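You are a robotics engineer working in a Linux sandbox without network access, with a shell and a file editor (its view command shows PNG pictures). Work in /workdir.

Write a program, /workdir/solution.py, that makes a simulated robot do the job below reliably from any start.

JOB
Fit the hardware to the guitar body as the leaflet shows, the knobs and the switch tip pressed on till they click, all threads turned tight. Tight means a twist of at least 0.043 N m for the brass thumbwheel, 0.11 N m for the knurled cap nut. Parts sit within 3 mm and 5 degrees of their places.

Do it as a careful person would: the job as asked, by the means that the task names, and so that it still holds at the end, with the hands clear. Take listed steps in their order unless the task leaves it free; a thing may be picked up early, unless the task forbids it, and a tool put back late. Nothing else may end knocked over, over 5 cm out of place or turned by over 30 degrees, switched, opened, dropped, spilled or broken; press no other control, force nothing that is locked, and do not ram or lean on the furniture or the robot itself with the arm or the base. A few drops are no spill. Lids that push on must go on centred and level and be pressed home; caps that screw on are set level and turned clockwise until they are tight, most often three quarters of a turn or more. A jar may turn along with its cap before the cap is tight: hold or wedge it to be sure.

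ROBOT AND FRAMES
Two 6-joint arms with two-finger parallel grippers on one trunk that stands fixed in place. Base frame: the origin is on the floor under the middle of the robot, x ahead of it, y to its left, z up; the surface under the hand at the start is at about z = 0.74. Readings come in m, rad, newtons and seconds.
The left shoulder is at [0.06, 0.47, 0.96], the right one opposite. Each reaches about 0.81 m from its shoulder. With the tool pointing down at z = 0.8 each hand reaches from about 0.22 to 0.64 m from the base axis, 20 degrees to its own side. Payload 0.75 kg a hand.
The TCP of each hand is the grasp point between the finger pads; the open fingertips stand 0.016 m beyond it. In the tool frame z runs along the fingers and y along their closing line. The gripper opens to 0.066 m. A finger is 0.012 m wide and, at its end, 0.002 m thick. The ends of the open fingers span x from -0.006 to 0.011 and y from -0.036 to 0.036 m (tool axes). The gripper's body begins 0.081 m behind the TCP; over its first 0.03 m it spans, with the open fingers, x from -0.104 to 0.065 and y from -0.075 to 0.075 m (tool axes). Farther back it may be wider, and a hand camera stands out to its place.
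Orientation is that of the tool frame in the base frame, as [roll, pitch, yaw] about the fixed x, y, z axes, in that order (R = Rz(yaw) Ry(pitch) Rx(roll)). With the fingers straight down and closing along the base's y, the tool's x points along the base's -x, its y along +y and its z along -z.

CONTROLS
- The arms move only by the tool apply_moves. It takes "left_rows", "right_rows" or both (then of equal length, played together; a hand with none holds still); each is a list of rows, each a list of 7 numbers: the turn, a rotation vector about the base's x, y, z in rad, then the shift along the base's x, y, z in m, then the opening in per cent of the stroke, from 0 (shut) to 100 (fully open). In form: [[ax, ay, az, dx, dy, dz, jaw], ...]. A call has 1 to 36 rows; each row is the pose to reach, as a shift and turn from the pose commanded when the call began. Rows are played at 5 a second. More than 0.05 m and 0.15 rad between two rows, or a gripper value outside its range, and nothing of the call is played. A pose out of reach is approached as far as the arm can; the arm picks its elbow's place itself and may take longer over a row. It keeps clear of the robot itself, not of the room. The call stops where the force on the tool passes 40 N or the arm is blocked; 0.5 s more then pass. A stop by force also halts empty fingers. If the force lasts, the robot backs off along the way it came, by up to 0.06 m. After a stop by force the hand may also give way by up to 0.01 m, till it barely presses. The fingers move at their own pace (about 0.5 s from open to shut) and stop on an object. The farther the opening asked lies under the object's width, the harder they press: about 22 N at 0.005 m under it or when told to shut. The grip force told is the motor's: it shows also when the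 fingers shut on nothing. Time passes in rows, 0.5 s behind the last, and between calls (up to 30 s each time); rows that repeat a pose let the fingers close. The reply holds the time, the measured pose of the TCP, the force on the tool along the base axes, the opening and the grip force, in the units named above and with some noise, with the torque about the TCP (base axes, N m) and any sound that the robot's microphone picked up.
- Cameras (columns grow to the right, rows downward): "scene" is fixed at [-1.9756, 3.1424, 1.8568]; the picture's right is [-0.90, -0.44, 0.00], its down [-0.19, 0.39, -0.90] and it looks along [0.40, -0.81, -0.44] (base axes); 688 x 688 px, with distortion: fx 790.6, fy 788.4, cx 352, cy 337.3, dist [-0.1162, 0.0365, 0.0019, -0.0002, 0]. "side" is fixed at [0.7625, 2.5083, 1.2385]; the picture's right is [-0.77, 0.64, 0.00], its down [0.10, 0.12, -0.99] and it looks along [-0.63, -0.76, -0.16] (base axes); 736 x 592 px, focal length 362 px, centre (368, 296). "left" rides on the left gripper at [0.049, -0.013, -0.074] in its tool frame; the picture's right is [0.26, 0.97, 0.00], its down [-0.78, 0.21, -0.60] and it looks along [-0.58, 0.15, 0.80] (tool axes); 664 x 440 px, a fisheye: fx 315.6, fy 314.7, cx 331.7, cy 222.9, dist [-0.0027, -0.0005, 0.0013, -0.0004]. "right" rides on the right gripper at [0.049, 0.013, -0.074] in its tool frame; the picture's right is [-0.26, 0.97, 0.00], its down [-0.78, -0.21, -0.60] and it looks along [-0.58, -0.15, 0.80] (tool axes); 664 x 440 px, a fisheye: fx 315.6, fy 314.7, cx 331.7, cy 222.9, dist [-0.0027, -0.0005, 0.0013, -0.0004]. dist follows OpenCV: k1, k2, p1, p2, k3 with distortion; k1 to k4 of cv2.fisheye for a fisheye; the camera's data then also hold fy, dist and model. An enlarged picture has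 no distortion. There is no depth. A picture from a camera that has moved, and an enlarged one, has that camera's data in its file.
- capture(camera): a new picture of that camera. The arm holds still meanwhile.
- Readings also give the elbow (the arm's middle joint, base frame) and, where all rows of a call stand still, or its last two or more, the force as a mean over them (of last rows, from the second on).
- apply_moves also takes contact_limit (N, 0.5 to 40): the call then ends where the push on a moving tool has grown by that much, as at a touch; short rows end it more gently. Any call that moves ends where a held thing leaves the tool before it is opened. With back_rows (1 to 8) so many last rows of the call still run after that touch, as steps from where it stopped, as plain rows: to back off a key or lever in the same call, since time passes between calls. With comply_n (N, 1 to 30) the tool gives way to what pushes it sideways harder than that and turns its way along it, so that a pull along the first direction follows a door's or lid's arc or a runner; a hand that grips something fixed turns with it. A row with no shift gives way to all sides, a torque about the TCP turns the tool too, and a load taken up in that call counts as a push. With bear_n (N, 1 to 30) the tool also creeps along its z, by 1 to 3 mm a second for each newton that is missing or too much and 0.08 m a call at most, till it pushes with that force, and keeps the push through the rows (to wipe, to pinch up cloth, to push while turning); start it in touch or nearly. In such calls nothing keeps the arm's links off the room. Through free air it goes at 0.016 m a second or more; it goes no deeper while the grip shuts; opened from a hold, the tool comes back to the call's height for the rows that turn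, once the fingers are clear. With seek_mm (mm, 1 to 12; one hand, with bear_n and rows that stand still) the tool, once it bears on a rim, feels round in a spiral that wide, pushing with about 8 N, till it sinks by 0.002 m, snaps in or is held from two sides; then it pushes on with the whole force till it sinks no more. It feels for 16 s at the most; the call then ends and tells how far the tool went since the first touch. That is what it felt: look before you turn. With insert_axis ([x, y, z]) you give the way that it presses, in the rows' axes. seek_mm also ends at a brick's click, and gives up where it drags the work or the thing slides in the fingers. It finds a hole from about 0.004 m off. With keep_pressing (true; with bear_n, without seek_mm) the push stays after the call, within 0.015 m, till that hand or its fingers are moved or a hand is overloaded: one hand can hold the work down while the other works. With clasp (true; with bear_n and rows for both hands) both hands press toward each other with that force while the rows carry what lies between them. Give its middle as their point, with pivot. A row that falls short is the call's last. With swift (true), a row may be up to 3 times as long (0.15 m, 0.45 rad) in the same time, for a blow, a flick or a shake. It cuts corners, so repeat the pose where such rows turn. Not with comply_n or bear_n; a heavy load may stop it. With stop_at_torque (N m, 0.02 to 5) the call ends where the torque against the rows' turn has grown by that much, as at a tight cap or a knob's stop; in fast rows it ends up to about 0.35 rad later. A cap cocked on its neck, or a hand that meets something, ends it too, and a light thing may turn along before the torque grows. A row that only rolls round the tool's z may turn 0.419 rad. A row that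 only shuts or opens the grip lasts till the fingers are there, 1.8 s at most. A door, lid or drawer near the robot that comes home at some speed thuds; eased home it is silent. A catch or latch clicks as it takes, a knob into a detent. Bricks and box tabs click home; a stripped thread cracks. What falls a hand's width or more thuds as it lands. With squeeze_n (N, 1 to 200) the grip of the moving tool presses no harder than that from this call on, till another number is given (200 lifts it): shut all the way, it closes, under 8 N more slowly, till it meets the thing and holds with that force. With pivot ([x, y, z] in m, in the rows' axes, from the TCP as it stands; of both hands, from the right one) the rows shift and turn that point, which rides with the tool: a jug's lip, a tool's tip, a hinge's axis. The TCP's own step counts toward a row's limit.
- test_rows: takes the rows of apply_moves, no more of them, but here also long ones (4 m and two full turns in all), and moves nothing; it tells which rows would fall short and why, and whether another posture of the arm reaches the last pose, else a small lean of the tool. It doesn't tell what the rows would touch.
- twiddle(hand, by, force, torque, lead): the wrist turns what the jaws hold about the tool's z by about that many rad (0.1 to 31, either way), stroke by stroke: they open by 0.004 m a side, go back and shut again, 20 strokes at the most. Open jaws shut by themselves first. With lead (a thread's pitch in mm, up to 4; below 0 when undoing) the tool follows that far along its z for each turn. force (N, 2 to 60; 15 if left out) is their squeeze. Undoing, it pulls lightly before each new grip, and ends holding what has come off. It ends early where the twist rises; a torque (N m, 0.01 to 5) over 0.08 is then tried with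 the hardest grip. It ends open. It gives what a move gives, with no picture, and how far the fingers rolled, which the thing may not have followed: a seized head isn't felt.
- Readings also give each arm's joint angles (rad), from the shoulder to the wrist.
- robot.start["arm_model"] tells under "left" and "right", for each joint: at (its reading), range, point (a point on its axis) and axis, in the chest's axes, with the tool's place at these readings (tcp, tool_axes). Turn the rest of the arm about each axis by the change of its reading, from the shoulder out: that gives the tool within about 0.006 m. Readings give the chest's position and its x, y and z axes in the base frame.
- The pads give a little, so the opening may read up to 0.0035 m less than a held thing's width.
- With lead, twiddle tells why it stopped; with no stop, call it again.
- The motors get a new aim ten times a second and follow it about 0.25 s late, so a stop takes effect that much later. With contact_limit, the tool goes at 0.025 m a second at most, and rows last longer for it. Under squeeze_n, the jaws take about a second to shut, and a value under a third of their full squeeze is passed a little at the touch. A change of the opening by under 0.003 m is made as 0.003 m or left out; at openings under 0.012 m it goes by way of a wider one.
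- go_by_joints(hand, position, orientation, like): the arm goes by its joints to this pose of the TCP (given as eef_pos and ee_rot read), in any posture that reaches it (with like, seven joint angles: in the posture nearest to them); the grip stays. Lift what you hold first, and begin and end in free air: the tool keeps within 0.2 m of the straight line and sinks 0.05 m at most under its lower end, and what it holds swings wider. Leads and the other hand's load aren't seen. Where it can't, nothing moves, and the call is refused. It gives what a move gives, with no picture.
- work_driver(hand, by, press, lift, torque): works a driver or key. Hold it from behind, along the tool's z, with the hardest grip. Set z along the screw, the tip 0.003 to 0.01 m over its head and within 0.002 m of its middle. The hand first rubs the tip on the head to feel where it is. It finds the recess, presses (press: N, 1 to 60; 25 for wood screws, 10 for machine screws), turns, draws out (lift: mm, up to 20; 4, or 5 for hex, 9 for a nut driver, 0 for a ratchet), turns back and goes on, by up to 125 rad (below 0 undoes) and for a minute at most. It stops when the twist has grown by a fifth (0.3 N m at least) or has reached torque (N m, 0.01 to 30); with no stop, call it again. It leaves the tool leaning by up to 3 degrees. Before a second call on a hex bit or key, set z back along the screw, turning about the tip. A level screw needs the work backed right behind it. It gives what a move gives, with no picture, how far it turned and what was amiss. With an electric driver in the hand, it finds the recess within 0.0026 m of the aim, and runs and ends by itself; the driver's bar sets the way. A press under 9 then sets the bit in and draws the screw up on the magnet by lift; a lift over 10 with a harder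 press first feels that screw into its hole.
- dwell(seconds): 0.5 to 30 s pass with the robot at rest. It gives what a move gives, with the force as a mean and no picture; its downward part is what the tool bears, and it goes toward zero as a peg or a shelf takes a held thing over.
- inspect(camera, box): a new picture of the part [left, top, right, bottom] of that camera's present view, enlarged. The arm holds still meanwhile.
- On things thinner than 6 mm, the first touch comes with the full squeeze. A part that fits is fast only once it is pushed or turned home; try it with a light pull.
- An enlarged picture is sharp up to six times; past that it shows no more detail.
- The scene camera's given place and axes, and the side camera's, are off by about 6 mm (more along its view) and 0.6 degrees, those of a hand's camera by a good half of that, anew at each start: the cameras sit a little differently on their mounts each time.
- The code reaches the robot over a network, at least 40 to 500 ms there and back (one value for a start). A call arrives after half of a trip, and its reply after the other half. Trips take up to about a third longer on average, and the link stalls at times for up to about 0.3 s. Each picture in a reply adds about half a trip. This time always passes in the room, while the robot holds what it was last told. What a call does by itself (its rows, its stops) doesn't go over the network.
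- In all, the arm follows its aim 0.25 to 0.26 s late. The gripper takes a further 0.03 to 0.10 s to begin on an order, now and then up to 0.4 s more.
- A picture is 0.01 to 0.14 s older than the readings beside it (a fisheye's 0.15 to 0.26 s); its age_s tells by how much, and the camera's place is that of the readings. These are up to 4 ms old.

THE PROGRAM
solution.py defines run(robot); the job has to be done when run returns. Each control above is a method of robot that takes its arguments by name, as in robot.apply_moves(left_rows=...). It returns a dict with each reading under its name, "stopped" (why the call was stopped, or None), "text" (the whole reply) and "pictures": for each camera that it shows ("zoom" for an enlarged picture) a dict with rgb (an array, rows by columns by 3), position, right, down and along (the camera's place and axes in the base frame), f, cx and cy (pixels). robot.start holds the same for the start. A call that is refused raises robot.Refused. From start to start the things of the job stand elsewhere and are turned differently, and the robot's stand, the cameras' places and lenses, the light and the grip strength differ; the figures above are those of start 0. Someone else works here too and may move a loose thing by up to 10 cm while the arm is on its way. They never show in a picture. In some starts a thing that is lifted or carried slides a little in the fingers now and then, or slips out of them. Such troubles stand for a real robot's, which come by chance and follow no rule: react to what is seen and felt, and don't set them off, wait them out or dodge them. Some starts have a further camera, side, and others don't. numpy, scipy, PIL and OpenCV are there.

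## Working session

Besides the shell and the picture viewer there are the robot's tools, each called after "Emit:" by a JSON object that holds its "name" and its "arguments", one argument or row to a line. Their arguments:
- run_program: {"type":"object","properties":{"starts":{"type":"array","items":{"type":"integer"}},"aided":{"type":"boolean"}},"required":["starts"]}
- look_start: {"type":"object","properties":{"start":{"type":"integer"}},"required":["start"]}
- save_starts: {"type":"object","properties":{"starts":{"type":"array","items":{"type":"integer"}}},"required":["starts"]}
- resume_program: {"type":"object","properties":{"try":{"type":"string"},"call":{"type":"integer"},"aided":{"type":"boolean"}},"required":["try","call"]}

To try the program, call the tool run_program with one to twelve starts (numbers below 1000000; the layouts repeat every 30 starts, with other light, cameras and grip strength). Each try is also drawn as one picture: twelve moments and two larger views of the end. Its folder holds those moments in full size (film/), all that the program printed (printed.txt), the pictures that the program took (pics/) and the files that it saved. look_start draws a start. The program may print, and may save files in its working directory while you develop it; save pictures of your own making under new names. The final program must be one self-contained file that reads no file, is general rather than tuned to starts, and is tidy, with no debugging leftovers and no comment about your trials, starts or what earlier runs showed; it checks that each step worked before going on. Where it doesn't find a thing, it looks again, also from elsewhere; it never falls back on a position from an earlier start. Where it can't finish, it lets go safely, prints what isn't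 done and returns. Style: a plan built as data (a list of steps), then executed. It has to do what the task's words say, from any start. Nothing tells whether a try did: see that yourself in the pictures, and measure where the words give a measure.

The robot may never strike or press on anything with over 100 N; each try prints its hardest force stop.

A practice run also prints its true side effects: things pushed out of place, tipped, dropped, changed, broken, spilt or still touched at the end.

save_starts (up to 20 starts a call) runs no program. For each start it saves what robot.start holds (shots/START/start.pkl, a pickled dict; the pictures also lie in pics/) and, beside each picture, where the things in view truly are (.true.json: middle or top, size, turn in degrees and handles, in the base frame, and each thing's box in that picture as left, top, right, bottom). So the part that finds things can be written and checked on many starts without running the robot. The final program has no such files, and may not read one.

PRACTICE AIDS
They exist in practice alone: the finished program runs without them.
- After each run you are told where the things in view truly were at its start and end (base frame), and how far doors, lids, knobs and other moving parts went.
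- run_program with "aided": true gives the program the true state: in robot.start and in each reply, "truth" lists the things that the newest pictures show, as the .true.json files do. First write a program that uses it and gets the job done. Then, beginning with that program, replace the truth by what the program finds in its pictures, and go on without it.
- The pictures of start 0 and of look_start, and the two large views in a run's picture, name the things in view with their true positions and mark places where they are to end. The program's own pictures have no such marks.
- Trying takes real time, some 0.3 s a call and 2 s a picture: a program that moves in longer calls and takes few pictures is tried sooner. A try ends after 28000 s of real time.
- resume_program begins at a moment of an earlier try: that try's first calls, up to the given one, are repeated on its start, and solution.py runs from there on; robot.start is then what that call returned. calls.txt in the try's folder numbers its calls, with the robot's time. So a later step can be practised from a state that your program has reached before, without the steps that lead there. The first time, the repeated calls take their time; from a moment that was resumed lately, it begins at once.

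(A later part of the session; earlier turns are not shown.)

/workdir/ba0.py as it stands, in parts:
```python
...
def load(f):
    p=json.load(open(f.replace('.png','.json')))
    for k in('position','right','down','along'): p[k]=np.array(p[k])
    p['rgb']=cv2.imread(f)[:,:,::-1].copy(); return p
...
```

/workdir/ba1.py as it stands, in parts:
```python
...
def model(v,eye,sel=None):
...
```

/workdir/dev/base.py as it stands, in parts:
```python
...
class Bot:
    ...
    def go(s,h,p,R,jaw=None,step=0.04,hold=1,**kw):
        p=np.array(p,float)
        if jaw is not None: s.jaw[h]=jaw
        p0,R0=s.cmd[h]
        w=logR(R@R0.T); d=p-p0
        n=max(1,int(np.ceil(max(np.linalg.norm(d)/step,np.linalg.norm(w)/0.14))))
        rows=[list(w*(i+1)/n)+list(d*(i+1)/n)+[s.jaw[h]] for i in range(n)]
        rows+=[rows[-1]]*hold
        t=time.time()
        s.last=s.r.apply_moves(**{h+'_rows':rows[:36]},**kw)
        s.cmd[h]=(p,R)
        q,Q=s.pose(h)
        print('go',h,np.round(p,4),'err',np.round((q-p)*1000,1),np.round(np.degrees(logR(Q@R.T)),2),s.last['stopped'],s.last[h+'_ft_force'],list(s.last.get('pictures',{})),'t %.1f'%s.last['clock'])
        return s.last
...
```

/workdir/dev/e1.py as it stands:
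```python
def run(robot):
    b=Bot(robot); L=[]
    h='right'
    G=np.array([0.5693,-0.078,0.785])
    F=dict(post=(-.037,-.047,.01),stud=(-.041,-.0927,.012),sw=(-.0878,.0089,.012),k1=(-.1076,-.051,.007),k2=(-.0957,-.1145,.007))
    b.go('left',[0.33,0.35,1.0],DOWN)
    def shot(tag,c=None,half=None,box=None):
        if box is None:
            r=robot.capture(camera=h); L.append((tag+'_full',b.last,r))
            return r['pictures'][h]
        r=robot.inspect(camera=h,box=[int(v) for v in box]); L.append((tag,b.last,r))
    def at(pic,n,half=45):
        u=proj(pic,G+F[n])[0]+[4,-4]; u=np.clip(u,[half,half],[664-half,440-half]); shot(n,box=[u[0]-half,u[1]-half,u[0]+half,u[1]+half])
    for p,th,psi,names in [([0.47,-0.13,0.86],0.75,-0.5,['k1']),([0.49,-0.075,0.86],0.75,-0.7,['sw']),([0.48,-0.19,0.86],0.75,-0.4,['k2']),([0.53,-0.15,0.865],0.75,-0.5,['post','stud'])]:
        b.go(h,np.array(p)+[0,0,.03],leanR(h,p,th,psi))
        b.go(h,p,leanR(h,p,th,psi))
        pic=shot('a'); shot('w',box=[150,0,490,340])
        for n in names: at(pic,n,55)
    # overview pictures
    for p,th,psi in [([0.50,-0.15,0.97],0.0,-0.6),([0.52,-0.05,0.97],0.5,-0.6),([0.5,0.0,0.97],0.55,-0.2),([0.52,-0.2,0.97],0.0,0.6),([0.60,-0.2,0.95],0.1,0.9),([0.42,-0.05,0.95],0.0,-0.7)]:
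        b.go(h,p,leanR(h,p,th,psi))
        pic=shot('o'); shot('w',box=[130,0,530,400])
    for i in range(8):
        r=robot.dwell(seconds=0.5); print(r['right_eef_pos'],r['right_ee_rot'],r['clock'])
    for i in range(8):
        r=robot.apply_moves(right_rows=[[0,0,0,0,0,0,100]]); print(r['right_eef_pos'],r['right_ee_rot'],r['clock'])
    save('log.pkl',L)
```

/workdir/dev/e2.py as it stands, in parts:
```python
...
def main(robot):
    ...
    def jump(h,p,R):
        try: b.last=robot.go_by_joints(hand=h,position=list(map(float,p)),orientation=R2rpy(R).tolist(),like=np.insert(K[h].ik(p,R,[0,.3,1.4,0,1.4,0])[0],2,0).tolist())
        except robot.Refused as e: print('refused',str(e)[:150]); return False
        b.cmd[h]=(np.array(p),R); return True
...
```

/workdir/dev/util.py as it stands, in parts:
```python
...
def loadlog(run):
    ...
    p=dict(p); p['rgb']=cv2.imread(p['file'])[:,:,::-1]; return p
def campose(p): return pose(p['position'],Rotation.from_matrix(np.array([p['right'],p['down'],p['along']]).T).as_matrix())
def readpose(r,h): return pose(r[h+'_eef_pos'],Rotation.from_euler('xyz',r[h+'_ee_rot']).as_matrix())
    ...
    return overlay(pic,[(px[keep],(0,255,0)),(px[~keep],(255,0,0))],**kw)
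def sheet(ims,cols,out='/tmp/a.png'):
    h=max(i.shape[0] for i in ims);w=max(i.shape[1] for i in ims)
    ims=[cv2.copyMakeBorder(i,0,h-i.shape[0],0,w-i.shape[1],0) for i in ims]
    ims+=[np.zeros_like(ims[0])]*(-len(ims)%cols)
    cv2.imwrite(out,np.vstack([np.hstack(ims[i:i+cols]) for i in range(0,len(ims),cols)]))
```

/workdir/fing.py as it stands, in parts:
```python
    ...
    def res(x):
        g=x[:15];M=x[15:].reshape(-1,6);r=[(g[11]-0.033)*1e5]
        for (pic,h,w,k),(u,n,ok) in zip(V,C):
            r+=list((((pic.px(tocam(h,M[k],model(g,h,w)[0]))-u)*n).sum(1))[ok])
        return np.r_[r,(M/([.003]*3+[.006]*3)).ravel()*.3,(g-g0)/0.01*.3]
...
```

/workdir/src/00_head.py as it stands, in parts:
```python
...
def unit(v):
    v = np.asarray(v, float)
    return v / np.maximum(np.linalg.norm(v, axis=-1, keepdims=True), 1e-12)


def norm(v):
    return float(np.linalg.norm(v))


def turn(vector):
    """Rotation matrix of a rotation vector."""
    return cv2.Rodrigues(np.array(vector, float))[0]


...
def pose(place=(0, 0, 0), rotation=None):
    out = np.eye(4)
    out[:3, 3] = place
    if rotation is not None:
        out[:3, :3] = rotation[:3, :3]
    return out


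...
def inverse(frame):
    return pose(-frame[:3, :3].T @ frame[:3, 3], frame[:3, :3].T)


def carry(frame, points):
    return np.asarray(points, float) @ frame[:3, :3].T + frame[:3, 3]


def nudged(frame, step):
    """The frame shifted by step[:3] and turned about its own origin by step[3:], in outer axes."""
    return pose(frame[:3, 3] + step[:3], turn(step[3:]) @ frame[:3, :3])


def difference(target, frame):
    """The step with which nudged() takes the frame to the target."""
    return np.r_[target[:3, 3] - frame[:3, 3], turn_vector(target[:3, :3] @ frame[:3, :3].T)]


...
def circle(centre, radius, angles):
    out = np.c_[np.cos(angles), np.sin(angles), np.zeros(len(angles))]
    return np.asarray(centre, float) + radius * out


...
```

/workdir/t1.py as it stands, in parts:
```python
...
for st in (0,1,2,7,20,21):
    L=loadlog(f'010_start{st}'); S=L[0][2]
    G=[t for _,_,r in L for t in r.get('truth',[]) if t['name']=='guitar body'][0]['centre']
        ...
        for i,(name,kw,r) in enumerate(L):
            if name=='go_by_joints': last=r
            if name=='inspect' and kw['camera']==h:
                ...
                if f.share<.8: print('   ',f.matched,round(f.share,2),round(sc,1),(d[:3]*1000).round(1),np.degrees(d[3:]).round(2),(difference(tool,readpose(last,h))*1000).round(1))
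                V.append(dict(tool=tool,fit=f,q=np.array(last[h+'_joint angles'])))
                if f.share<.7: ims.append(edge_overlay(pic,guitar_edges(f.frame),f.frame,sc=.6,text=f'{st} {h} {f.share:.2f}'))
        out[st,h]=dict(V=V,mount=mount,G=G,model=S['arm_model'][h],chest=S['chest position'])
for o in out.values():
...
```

```bash
cd /workdir; cat > src/40_kin.py <<'E'
# ---------------------------------------------------------------- arm kinematics

MOVING_JOINTS = [0, 1, 3, 4, 5, 6]


class Chain:
    """The six joints of an arm, from the model that the robot gives at the start."""

    def __init__(self, model, chest):
        def column(name):
            return np.array(model[name], float)[MOVING_JOINTS]
        self.at, self.limits, self.axes = column("at"), column("range"), unit(column("axis"))
        self.points = carry(chest, column("point"))
        self.axes = self.axes @ chest[:3, :3].T
        self.tool = chest @ pose(model["tcp"], Rotation.from_matrix(np.transpose(model["tool_axes"])).as_matrix())
        self.shoulder = self.points[1]

    def links(self, joints):
        """The tool's pose, and every joint's axis and a point on it."""
        frame, axes, points = np.eye(4), np.zeros((6, 3)), np.zeros((6, 3))
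        for i in range(6):
            axes[i], points[i] = frame[:3, :3] @ self.axes[i], carry(frame, self.points[i])
            rotation = turn(self.axes[i] * (joints[i] - self.at[i]))
            frame = frame @ pose(self.points[i] - rotation @ self.points[i], rotation)
        return frame @ self.tool, axes, points

    def forward(self, joints):
        return self.links(joints)[0]

    def jacobian(self, joints):
        tool, axes, points = self.links(joints)
        return np.c_[np.cross(axes, tool[:3, 3] - points), axes].T

    def solve(self, target, joints):
        """The joint angles for a pose, nearest to the given ones, and how far they miss it."""
        joints = np.array(joints, float)
        for _ in range(50):
            miss = difference(target, self.forward(joints))
            if abs(miss).max() < 1e-6:
                break
            slope = self.jacobian(joints)
            step = np.linalg.solve(slope.T @ slope + 1e-6 * np.eye(6), slope.T @ miss)
            joints = np.clip(joints + step * min(1, 0.3 / abs(step).max()), *self.limits.T)
        return joints, float(abs(miss).max())


E
cat > t2.py <<'E'
exec(open('/workdir/dev/util.py').read())
D=pickle.load(open('t1.pkl','rb'))
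def levers(ch,q):
    tool,ax,pt=ch.links(q)
    out=[]
    for c,first in((pt[2],2),(pt[4],4),(tool[:3,3]-tool[:3,2]*.09,6),(tool[:3,3]-tool[:3,2]*.09+tool[:3,0],6)):
        l=(np.cross(c-pt,-Z)*ax).sum(1); l[first:]=0; out.append(l)
    out[3]=out[3]-out[2]
    return np.array(out)
def run(local,shared,verbose=False,sig=np.r_[[.0004]*3,[.0015]*3]):
    rows=[];ys=[];keys=list(D);nl=None
    for k,key in enumerate(keys):
        o=D[key]; ch=Chain(o['model'],pose(o['chest']))
        for v in o['V']:
            q,e=ch.solve(v['tool'],v['q'][MOVING_JOINTS]); J=ch.jacobian(q); lv=levers(ch,q)
            true=o['G']@inverse(v['fit']['frame'])@inverse(o['mount']); d=difference(true,v['tool'])
            A,pl=local(J,lv,v['tool'],q); B,ps=shared(J,lv,v['tool'],q); nl=A.shape[1]
            r=np.zeros((6,nl*len(keys)+B.shape[1])); r[:,k*nl:(k+1)*nl]=A; r[:,nl*len(keys):]=B
            rows.append(r);ys.append(d)
    R=np.array(rows);y=np.array(ys);pr=np.r_[np.tile(pl,len(keys)),ps]
    Aw=(R/sig[None,:,None]).reshape(-1,R.shape[2]);yw=(y/sig).ravel()
    H=Aw.T@Aw+np.diag(1/pr**2);x=np.linalg.solve(H,Aw.T@yw);res=y-R@x
    ev=-.5*((res/sig)**2).sum()-.5*((x/pr)**2).sum()-.5*np.linalg.slogdet(H)[1]-np.log(pr).sum()
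    print('rms mm/mrad',(res.std(0)*1000).round(2),'ev %.0f'%ev,'shared',x[nl*len(keys):])
    if verbose:
        l=x[:nl*len(keys)].reshape(-1,nl)*1000
        print(l.round(1)); print(l.mean(0).round(1)); print(l.std(0).round(1))
    return res,R,x
def base(J,lv,T,q): return np.c_[J,np.eye(6)[:,:3]],np.r_[[.03]*6,[.002]*3]
def withtool(J,lv,T,q): return np.c_[J,np.eye(6)[:,:3],np.kron(np.eye(2),T[:3,:3])],np.r_[[.03]*6,[.002]*3,[.0005]*3,[.004]*3]
def none(J,lv,T,q): return np.zeros((6,1)),[1]
def sag(J,lv,T,q):
    c=[J[:,j]*lv[i,j] for i,j in((0,1),(1,1),(2,1),(1,2),(2,2),(2,3),(2,4),(3,3),(3,4),(3,5))]
    return np.array(c).T,[.1]*len(c)
def sagl(J,lv,T,q):
    t=lv[0]*.5+lv[1]*.6+lv[2]*1
    A,p=withtool(J,lv,T,q)
    return np.c_[A,J[:,1:5]*t[1:5]],np.r_[p,[.02]*4]
if __name__=='__main__':
    run(base,none);run(withtool,none);run(withtool,sag,True);run(sagl,sag,True)
E
python3 t2.py
```

```text
rms mm/mrad [0.88 0.92 0.68 5.2  5.03 4.71] ev -3801 shared [0.]
rms mm/mrad [0.66 0.68 0.54 4.46 4.25 4.78] ev -3065 shared [0.]
rms mm/mrad [0.66 0.68 0.5  4.08 3.74 4.43] ev -2744 shared [-0.008  0.025 -0.026 -0.016  0.056  0.06  -0.009  0.004  0.003  0.001]
[[  5.9   1.3 -10.5  -6.9  -1.1  -8.2  -0.2   3.8  -0.6  -0.7   0.3   1.1  -0.2  -3.5   0.1]
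 [-12.4   5.2 -14.   38.4  15.2 -20.    0.5   1.5   0.9  -0.8   0.7   1.1  -1.5   2.1  -0.4]
 [  9.5   6.9 -23.4 -25.6  -0.7  -6.1  -4.2   3.6  -2.3  -0.3  -0.5   0.3   4.4   5.    0.1]
 [-12.6   7.8 -22.4  30.1  25.3 -29.1  -0.8   3.1  -1.6  -0.4   0.1   0.8   0.3   1.3  -0.5]
 [  3.4  10.  -19.5  -4.6  -1.8 -85.8  -3.7   4.    1.   -0.8  -0.2   0.7   6.   -2.    1.5]
 [ -0.2   0.6 -13.  -26.3  21.1 113.3  -0.5   7.2  -3.2  -0.6   0.3   0.8  -3.    6.7   2. ]
 [ 23.3   4.8 -24.2 -64.   -9.3   8.7  -4.1   2.4  -3.    0.1   0.5   0.3   0.2   1.   -0.2]
 [-11.3  -2.9 -13.6  41.9  -1.4  11.8  -1.    1.6  -3.4   0.7  -0.6   0.1  -1.1   4.3   0.2]
 [  0.3  10.6 -21.2  -4.7 -43.9 -20.2 -12.5   2.7  -0.1  -0.4  -0.    0.3   4.4  -1.2   0.4]
 [ -3.1   3.9 -15.2   9.4  -3.6 -20.2  -3.4   3.6  -1.3  -0.4   0.4   0.7  -3.4  -1.4  -0.4]
 [-13.2   8.9 -23.6  37.7  10.8 -14.4  -2.9   4.3  -0.3  -0.6   0.4   0.7  -1.1  -0.9   0.3]
 [-26.    0.1  -7.5  85.8  -5.  -59.8  -1.9  -1.3   0.4   0.    0.5   0.5   2.1   5.3  -1.1]]
[ -3.    4.8 -17.4   9.3   0.5 -10.8  -2.9   3.   -1.1  -0.3   0.2   0.6   0.6   1.4   0.2]
[12.5  4.1  5.5 38.2 17.  45.6  3.3  1.9  1.5  0.4  0.4  0.3  2.9  3.2  0.8]
rms mm/mrad [0.66 0.67 0.47 3.59 3.28 4.31] ev -2558 shared [-0.008  0.023 -0.023 -0.009  0.057  0.064 -0.006  0.004  0.003  0.001]
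[[  5.8  -0.9  -9.2  -7.5  -0.8  -8.2  -0.2   3.7  -0.7  -0.6   0.3   0.9  -0.2  -3.2   0.1   1.6  -6.6 -38.4 -13.8]
 [-12.3   2.5 -12.1  38.6  15.5 -20.1   0.2   1.2   0.4  -0.8   0.6   0.6  -0.3   3.1  -0.4   4.4 -13.5 -71.   -8.5]
 [  9.4   2.8 -18.7 -25.8  -1.8  -6.1  -4.1   3.4  -2.5  -0.2  -0.5   0.6   4.2   5.6   0.1   1.9 -11.   26.2  30.6]
 [-12.6   5.8 -24.6  30.1  25.4 -29.1  -0.6   3.3  -1.8  -0.4   0.1   0.7   0.3   1.6  -0.5   0.7   2.3   2.  -16.8]
 [  3.9   9.4 -26.6  -5.   -2.3 -85.   -3.4   4.    1.1  -0.7  -0.2   1.    6.1  -1.3   1.5  -1.2  12.5  40.4  -0.1]
 [ -0.5  -1.2 -15.8 -25.6  19.8 112.5  -0.4   7.4  -2.8  -0.5   0.3   1.5  -3.4   7.8   2.   -0.3   5.1  62.9  33.2]
 [ 23.8   9.4 -47.  -64.  -10.1   9.5  -4.    2.7  -2.7   0.1   0.4   0.7   0.3   1.3  -0.2  -5.2  39.9  56.1  11.4]
 [-11.5   0.4 -19.7  41.3  -1.2  12.2  -1.    1.7  -2.8   0.9  -0.6   0.7  -1.    5.2   0.2  -4.6   9.9  62.7 -20. ]
 [  0.2  15.  -26.4  -3.9 -43.5 -20.6 -12.6   2.7   0.3  -0.4  -0.    0.4   4.6  -1.1   0.4  -4.1   5.1  27.4 -12.7]
 [ -3.2   0.9 -12.    9.3  -3.8 -20.3  -3.3   3.7  -1.6  -0.3   0.4   0.6  -3.4  -1.2  -0.4   1.8  -9.2  -7.4   5.5]
 [-13.2   3.4 -20.7  37.8  10.  -14.5  -2.8   4.2  -0.7  -0.5   0.4   0.4  -0.8   0.1   0.3   4.3  -9.6 -61.1   6.7]
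 [-26.3   2.5  -1.9  86.   -4.8 -60.3  -2.5  -1.6   0.1   0.    0.4  -0.1   1.7   4.9  -1.1   0.3 -22.9 -97.  -15.6]]
[ -3.    4.2 -19.5   9.3   0.2 -10.8  -2.9   3.   -1.1  -0.3   0.1   0.7   0.7   1.9   0.2  -0.    0.2   0.2  -0. ]
[12.6  4.7 10.9 38.2 16.9 45.4  3.3  2.   1.3  0.4  0.4  0.4  2.9  3.3  0.8  3.1 15.7 53.1 17.3]
```

```bash
cd /workdir; cat > t3.py <<'E'
exec(open('/workdir/t2.py').read().split("if __name__")[0])
res,R,x=run(base,sag)
i=0;A=[]
for key,o in D.items():
    ch=Chain(o['model'],pose(o['chest']));qp=None
    for v in o['V']:
        q,e=ch.solve(v['tool'],v['q'][MOVING_JOINTS]); J=ch.jacobian(q); lv=levers(ch,q)
        W=np.diag([1/.0004]*3+[1/.0015]*3)
        dq=np.linalg.solve(J.T@W@W@J+np.eye(6)/.02**2,J.T@W@W@res[i])
        A.append(np.r_[dq*1000,np.sign(q-qp) if qp is not None else np.zeros(6),lv[2]+.02*lv[3],q,len(A)//12]);qp=q;i+=1
A=np.array(A)
print('std',A[:,:6].std(0))
print('dir slope',[(A[:,j]*A[:,6+j]).mean().round(2) for j in range(6)])
im=np.full((600,1800,3),255,np.uint8)
cols=np.random.default_rng(1).integers(0,220,(12,3))
for j in range(6):
    for row,xx in enumerate((A[:,12+j],A[:,18+j])):
        u=(xx-xx.min())/(np.ptp(xx)+1e-9)*280+10+300*j
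        cv2.line(im,(300*j,150+300*row),(300*j+290,150+300*row),(0,0,0))
        for a,b,s,k in zip(u,A[:,j],A[:,6+j],A[:,-1]): cv2.circle(im,(int(a),int(150+300*row-b*10)),3,(255,0,0) if s>0 else (0,0,255),-1)
        cv2.putText(im,f'j{j} {xx.min():.2f}..{xx.max():.2f}',(300*j+5,300*row+15),0,.5,(0,0,0))
cv2.imwrite('/tmp/a.png',im)
E
python3 t3.py
```

```text
rms mm/mrad [0.81 0.84 0.6  4.84 4.62 4.51] ev -3372 shared [-0.015  0.026 -0.018 -0.025  0.039  0.045 -0.004  0.004  0.002  0.001]
std [1.636 4.218 8.443 7.763 5.976 7.029]
dir slope [np.float64(-0.59), np.float64(-1.54), np.float64(-2.67), np.float64(-2.3), np.float64(-1.79), np.float64(-1.67)]
```

View /tmp/a.png

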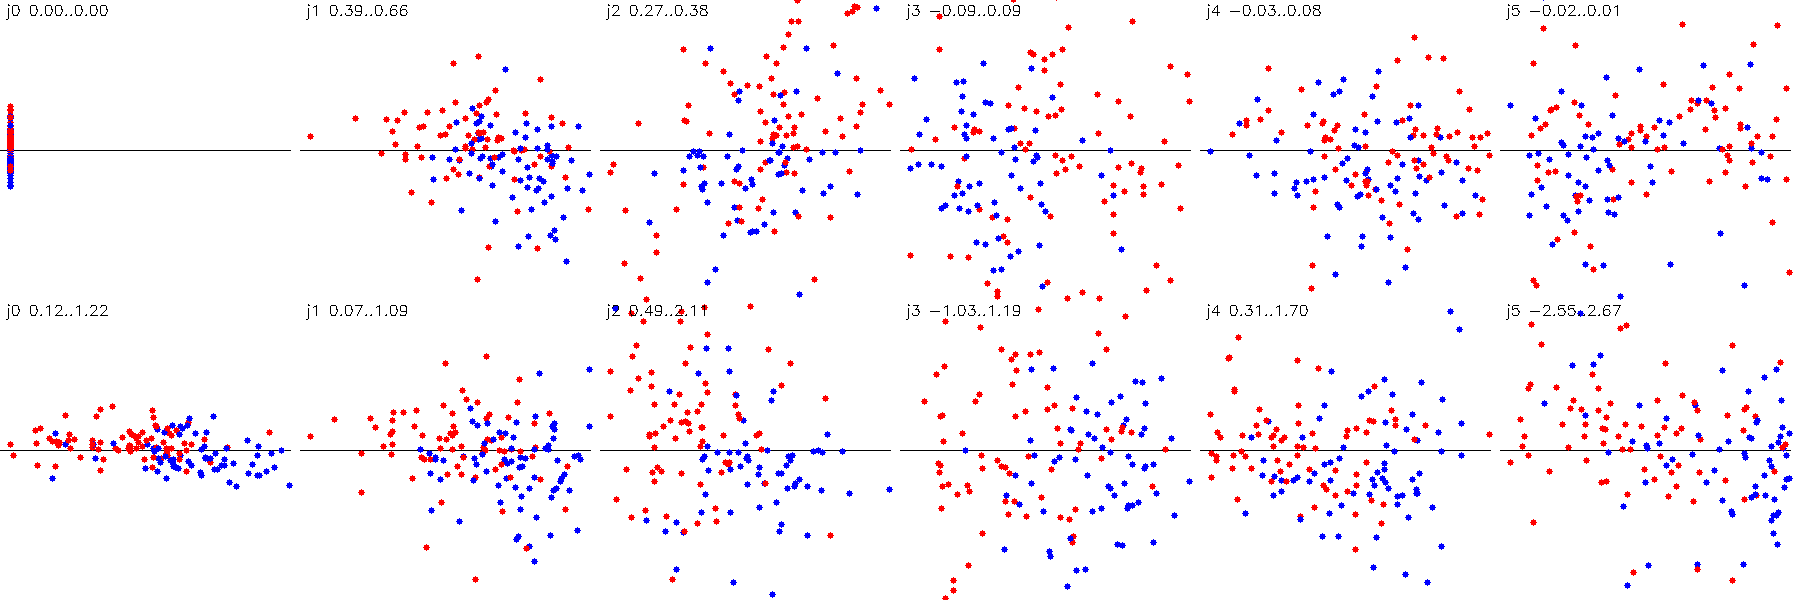

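```bash
cd /workdir; cat > t4.py <<'E'
exec(open('/workdir/dev/util.py').read())
exec(open('/workdir/t2.py').read().split("def run")[0].split("'rb'))")[1])
A=[]
for st in (0,1,2,7,20,21):
    L=loadlog(f'010_start{st}'); S=L[0][2]
    ch={h:Chain(S['arm_model'][h],pose(S['chest position'])) for h in('left','right')};cmd={};qp={};cp={}
    for name,kw,r in L:
        if name=='go_by_joints' and 'refused' not in r:
            h=kw['hand'];cmd[h]=pose(kw['position'],Rotation.from_euler('xyz',kw['orientation']).as_matrix())
        elif name=='apply_moves':
            h='left' if 'left_rows' in kw else 'right';w=np.array(kw[h+'_rows'][-1]);cmd[h]=nudged(cmd[h],np.r_[w[3:6],w[:3]])
        else: continue
        qr=np.array(r[h+'_joint angles'])[MOVING_JOINTS]
        q,_=ch[h].solve(readpose(r,h),qr);c,_=ch[h].solve(cmd[h],q)
        if h in qp: A.append(np.r_[st,h=='right',name=='apply_moves',q-c,q-qp[h],c-cp[h],levers(ch[h],q)[:3].ravel(),ch[h].jacobian(q).T@np.r_[r[h+'_ft_force'],r[h+'_torque']]])
        qp[h]=q;cp[h]=c
A=np.array(A);lag=A[:,3:9];dq=A[:,9:15];dc=A[:,15:21];lv=A[:,21:39].reshape(-1,3,6);tq=A[:,39:45];sm=A[:,2]>0
im=np.full((900,1800,3),255,np.uint8)
for j in range(6):
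    m=(abs(dq[:,j])>.004)
    F=np.c_[np.ones(len(A)),lv[:,:,j],np.sign(dq[:,j])*sm,np.sign(dq[:,j])*~sm]
    x=np.linalg.solve(F[m].T@F[m]+1e-4*np.eye(6),F[m].T@lag[m,j]);r=lag[:,j]-F@x
    print(j,(x*1000).round(1),'rms small %.2f big %.2f'%(r[m&sm].std()*1000,r[m&~sm].std()*1000),[round(float((r*np.sign(dq[:,j]))[m&(A[:,0]==s)&(A[:,1]==h)].mean()*1000),1) for s in(0,1,2,7,20,21) for h in(0,1)])
    print('      mean',[round(float(r[m&(A[:,0]==s)&(A[:,1]==h)].mean()*1000),1) for s in(0,1,2,7,20,21) for h in(0,1)])
    y=lag[:,j]-F[:,:4]@x[:4]
    for row,xx in enumerate((np.clip(dq[:,j],-.03,.03),np.clip(dc[:,j],-.06,.06),tq[:,j])):
        u=(xx-xx.min())/(np.ptp(xx)+1e-9)*280+10+300*j
        cv2.line(im,(300*j,150+300*row),(300*j+290,150+300*row),(0,0,0))
        for a,b,s in zip(u,y,sm): cv2.circle(im,(int(a),int(150+300*row-b*7000)),2,(255,0,0) if s else (0,0,255),-1)
        cv2.putText(im,f'j{j} {xx.min():.2f}..{xx.max():.2f}',(300*j+5,300*row+15),0,.5,(0,0,0))
cv2.imwrite('/tmp/a.png',im)
E
python3 t4.py
```

```text
0 [ 0.2  0.   0.   0.  -4.9 -3.7] rms small 2.39 big 2.45 [1.0, 0.2, 0.2, 0.8, 1.1, -0.1, -1.0, 1.1, -1.5, -1.1, -0.3, -0.9]
      mean [-0.2, -0.6, 0.2, 0.4, -0.2, -0.5, 0.9, -0.9, 0.2, 0.5, 0.2, 0.1]
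1 [  6.2  58.8 -33.4  36.  -12.2 -12.6] rms small 4.72 big 4.09 [0.1, 0.4, 0.0, -0.2, -0.4, 2.1, -1.1, 1.3, -0.7, -0.2, -0.9, -0.0]
      mean [0.1, -0.7, -0.5, 0.9, -0.6, 1.1, 0.2, -0.7, -0.6, 0.1, 0.6, 0.3]
2 [-0.8  0.  43.5 -4.4 -7.  -8.6] rms small 6.18 big 4.32 [-0.3, -1.1, -0.6, 0.4, -0.6, 1.3, -1.4, 1.1, 0.0, -0.9, 1.4, 0.8]
      mean [-0.4, 0.7, -0.2, -0.6, 0.9, -0.6, 0.2, 0.4, 0.3, 1.0, -1.2, -0.6]
3 [-0.4  0.  -7.6 99.1 -1.9 -2.5] rms small 2.44 big 4.51 [-0.5, 0.6, -0.4, -0.2, 0.6, -0.2, -1.1, -0.1, 1.3, 0.3, 0.1, -0.5]
      mean [1.5, -0.6, 0.4, 0.1, 0.2, 0.4, -1.0, 0.5, 0.3, -0.6, -0.7, -0.6]
4 [-0.2  0.   0.  63.5 -1.6 -2.4] rms small 4.58 big 3.73 [-0.2, -0.9, -0.8, 0.1, -0.6, 0.9, -0.6, 0.4, -0.0, 0.7, 0.7, 0.5]
      mean [0.5, -0.7, -0.2, 0.4, 0.1, 0.1, -0.3, 0.4, 0.0, -1.5, 0.7, 0.6]
5 [-0.2  0.   0.   1.4 -4.8 -6.2] rms small 3.96 big 4.41 [-1.2, 0.9, -0.5, -0.2, -1.1, 0.7, 0.4, -0.1, 0.6, -0.4, -0.1, 0.7]
      mean [-1.4, 0.5, 0.3, -0.6, 0.7, -0.5, 0.6, -1.1, -0.3, 1.5, 0.8, -0.1]
```

View /tmp/a.png

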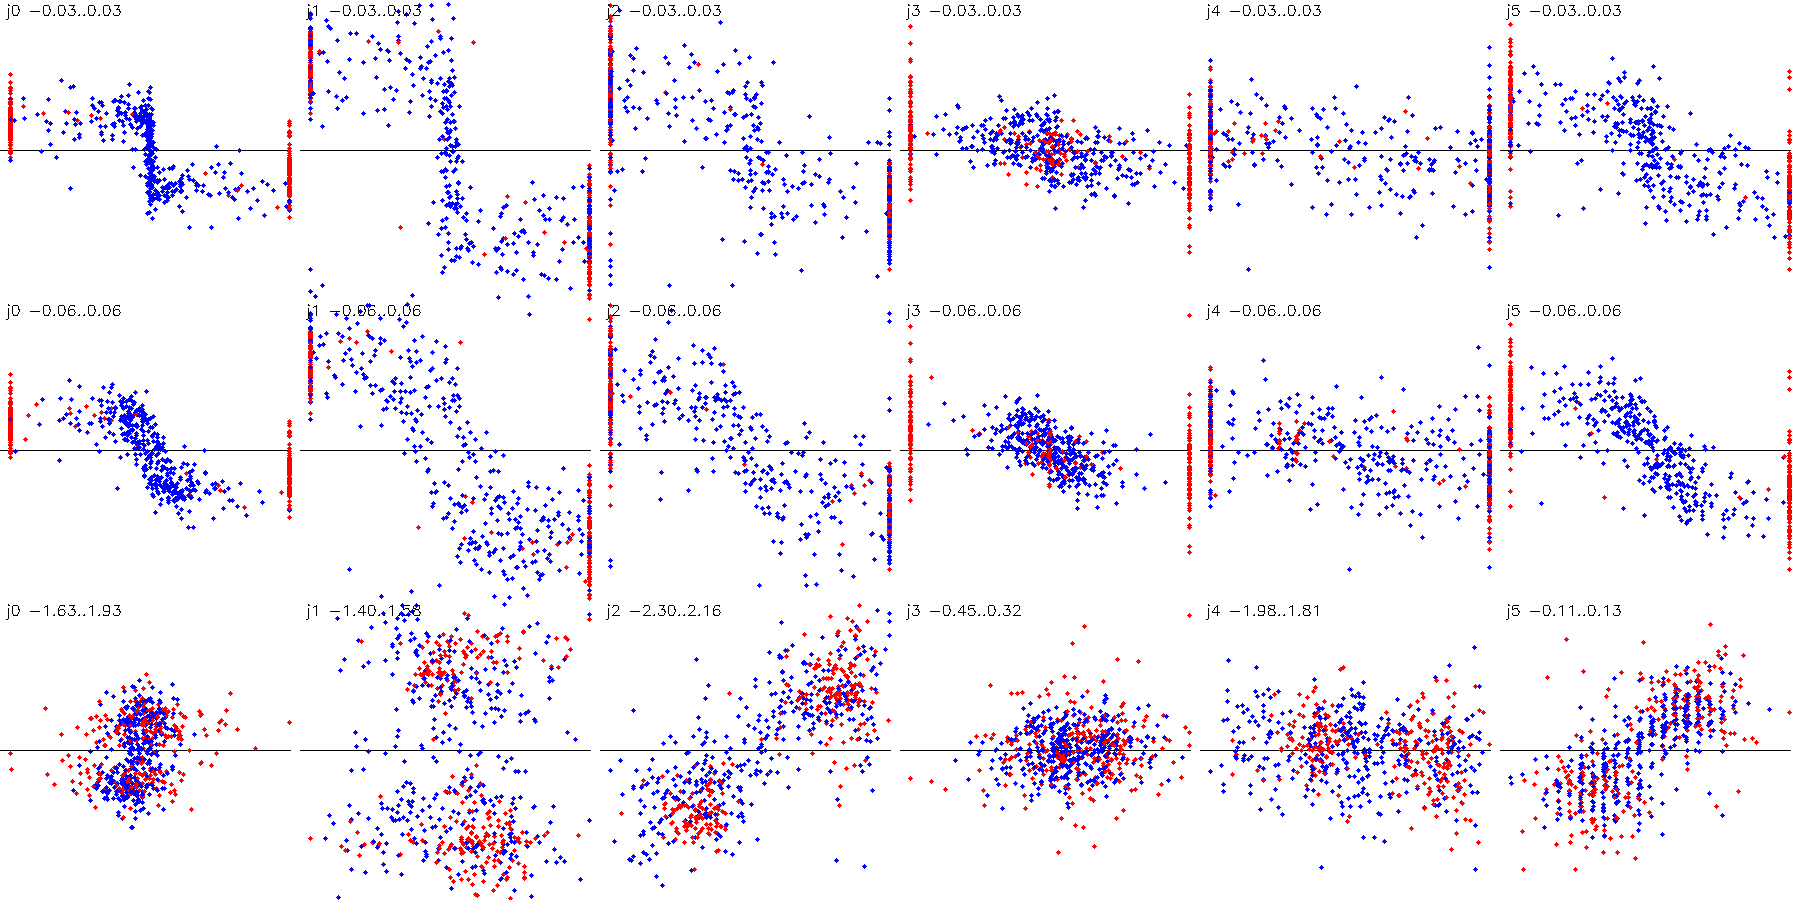

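```bash
cd /workdir; cat > t5.py <<'E'
exec(open('/workdir/dev/util.py').read())
exec(open('/workdir/t2.py').read().split("def run")[0].split("'rb'))")[1])
from scipy.optimize import least_squares
Sx=[]
for st in (0,1,2,7,20,21):
    L=loadlog(f'010_start{st}'); S=L[0][2]
    ch={h:Chain(S['arm_model'][h],pose(S['chest position'])) for h in('left','right')};cmd={};qp={};cp={}
    for name,kw,r in L:
        if name=='go_by_joints' and 'refused' not in r:
            h=kw['hand'];cmd[h]=pose(kw['position'],Rotation.from_euler('xyz',kw['orientation']).as_matrix());n=0
        elif name=='apply_moves':
            h='left' if 'left_rows' in kw else 'right';w=np.array(kw[h+'_rows'][-1]);cmd[h]=nudged(cmd[h],np.r_[w[3:6],w[:3]]);n=len(kw[h+'_rows'])
        else: continue
        qr=np.array(r[h+'_joint angles'])[MOVING_JOINTS]
        q,_=ch[h].solve(readpose(r,h),qr);c,_=ch[h].solve(cmd[h],q)
        if n: Sx.append(dict(st=st,h=h,q=q,qp=qp[h],c=c,cp=cp[h],J=ch[h].jacobian(q),lv=levers(ch[h],q),n=n,w=w))
        qp[h]=q;cp[h]=c
q,qp,c,J,lv=[np.array([s[k] for s in Sx]) for k in('q','qp','c','J','lv')]
def pred(x):
    sag=np.zeros_like(q);sag[:,1]=x[0]*lv[:,0,1]+x[1]*lv[:,2,1]+x[11];sag[:,2]=x[2]*lv[:,2,2];sag[:,3]=x[3]*lv[:,2,3];sag[:,4]=x[4]*lv[:,2,4]
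    db=x[5:11];e=c+sag-qp
    return qp+np.sign(e)*np.maximum(abs(e)-db,0)
def res(x): return np.einsum('nij,nj->ni',J,q-pred(x))
o=least_squares(lambda x:(res(x)/([.001]*3+[.004]*3)).ravel(),np.array([20,30,40,90,60,4,12,8,2,2,5,0])/1000)
print(o.x*1000);r=res(o.x)*1000;print(r.std(0),r.mean(0))
k=np.arange(len(r))%10
for d in(1,2,3): print('autocorr',d,(r[k>=d]*r[k<10-d]).mean(0)/r.var(0))
n=np.array([s['n'] for s in Sx])
for m in(2,3,4): print('rows',m,(n==m).sum(),r[n==m].std(0))
sz=np.array([norm(s['w'][3:6]) for s in Sx])
for a,b in((0,.005),(.005,.01),(.01,.02),(.02,1)): m=(sz>a)&(sz<b);print(a,m.sum(),r[m].std(0))
for s in range(12): print(s,r[s*30:s*30+30].std(0))
E
python3 t5.py
```

```text
[ 201.897 -101.211   38.156 -597.395   90.226    5.148   13.143    6.55     2.331    1.505    5.151   26.067]
[0.723 0.716 1.4   2.512 3.5   2.715] [ 0.074 -0.042 -0.009 -0.121 -0.273  0.041]
autocorr 1 [-0.025  0.148  0.034  0.031 -0.051 -0.12 ]
autocorr 2 [ 0.042 -0.005  0.014  0.077  0.039  0.099]
autocorr 3 [ 0.081 -0.037 -0.017  0.111  0.005 -0.051]
rows 2 154 [0.661 0.705 1.203 2.402 3.293 2.482]
rows 3 117 [0.77  0.732 1.438 2.724 3.701 2.771]
rows 4 57 [0.731 0.714 1.506 2.549 3.252 2.951]
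0 39 [0.628 0.603 1.392 2.345 2.913 2.132]
0.005 78 [0.682 0.734 1.143 2.505 3.543 2.684]
0.01 132 [0.698 0.71  1.338 2.65  3.35  2.567]
0.02 111 [0.797 0.739 1.613 2.382 3.806 3.035]
0 [0.684 0.769 1.174 1.866 3.155 2.778]
1 [0.839 0.694 1.504 2.926 3.348 2.365]
2 [0.621 0.574 1.431 2.865 3.564 2.806]
3 [0.639 0.779 1.154 2.885 3.726 2.299]
4 [0.811 0.855 1.388 2.563 3.581 3.504]
5 [0.761 0.629 1.658 2.302 3.925 2.925]
6 [0.748 0.683 1.48  2.306 3.23  2.454]
7 [0.653 0.907 1.41  2.145 2.464 3.162]
8 [0.663 0.659 1.162 2.576 3.182 2.77 ]
9 [0.737 0.57  1.078 2.309 3.472 2.335]
10 [0.731 0.56  1.214 2.508 3.568 2.227]
11 [0.656 0.482 1.803 1.798 4.112 2.194]
```

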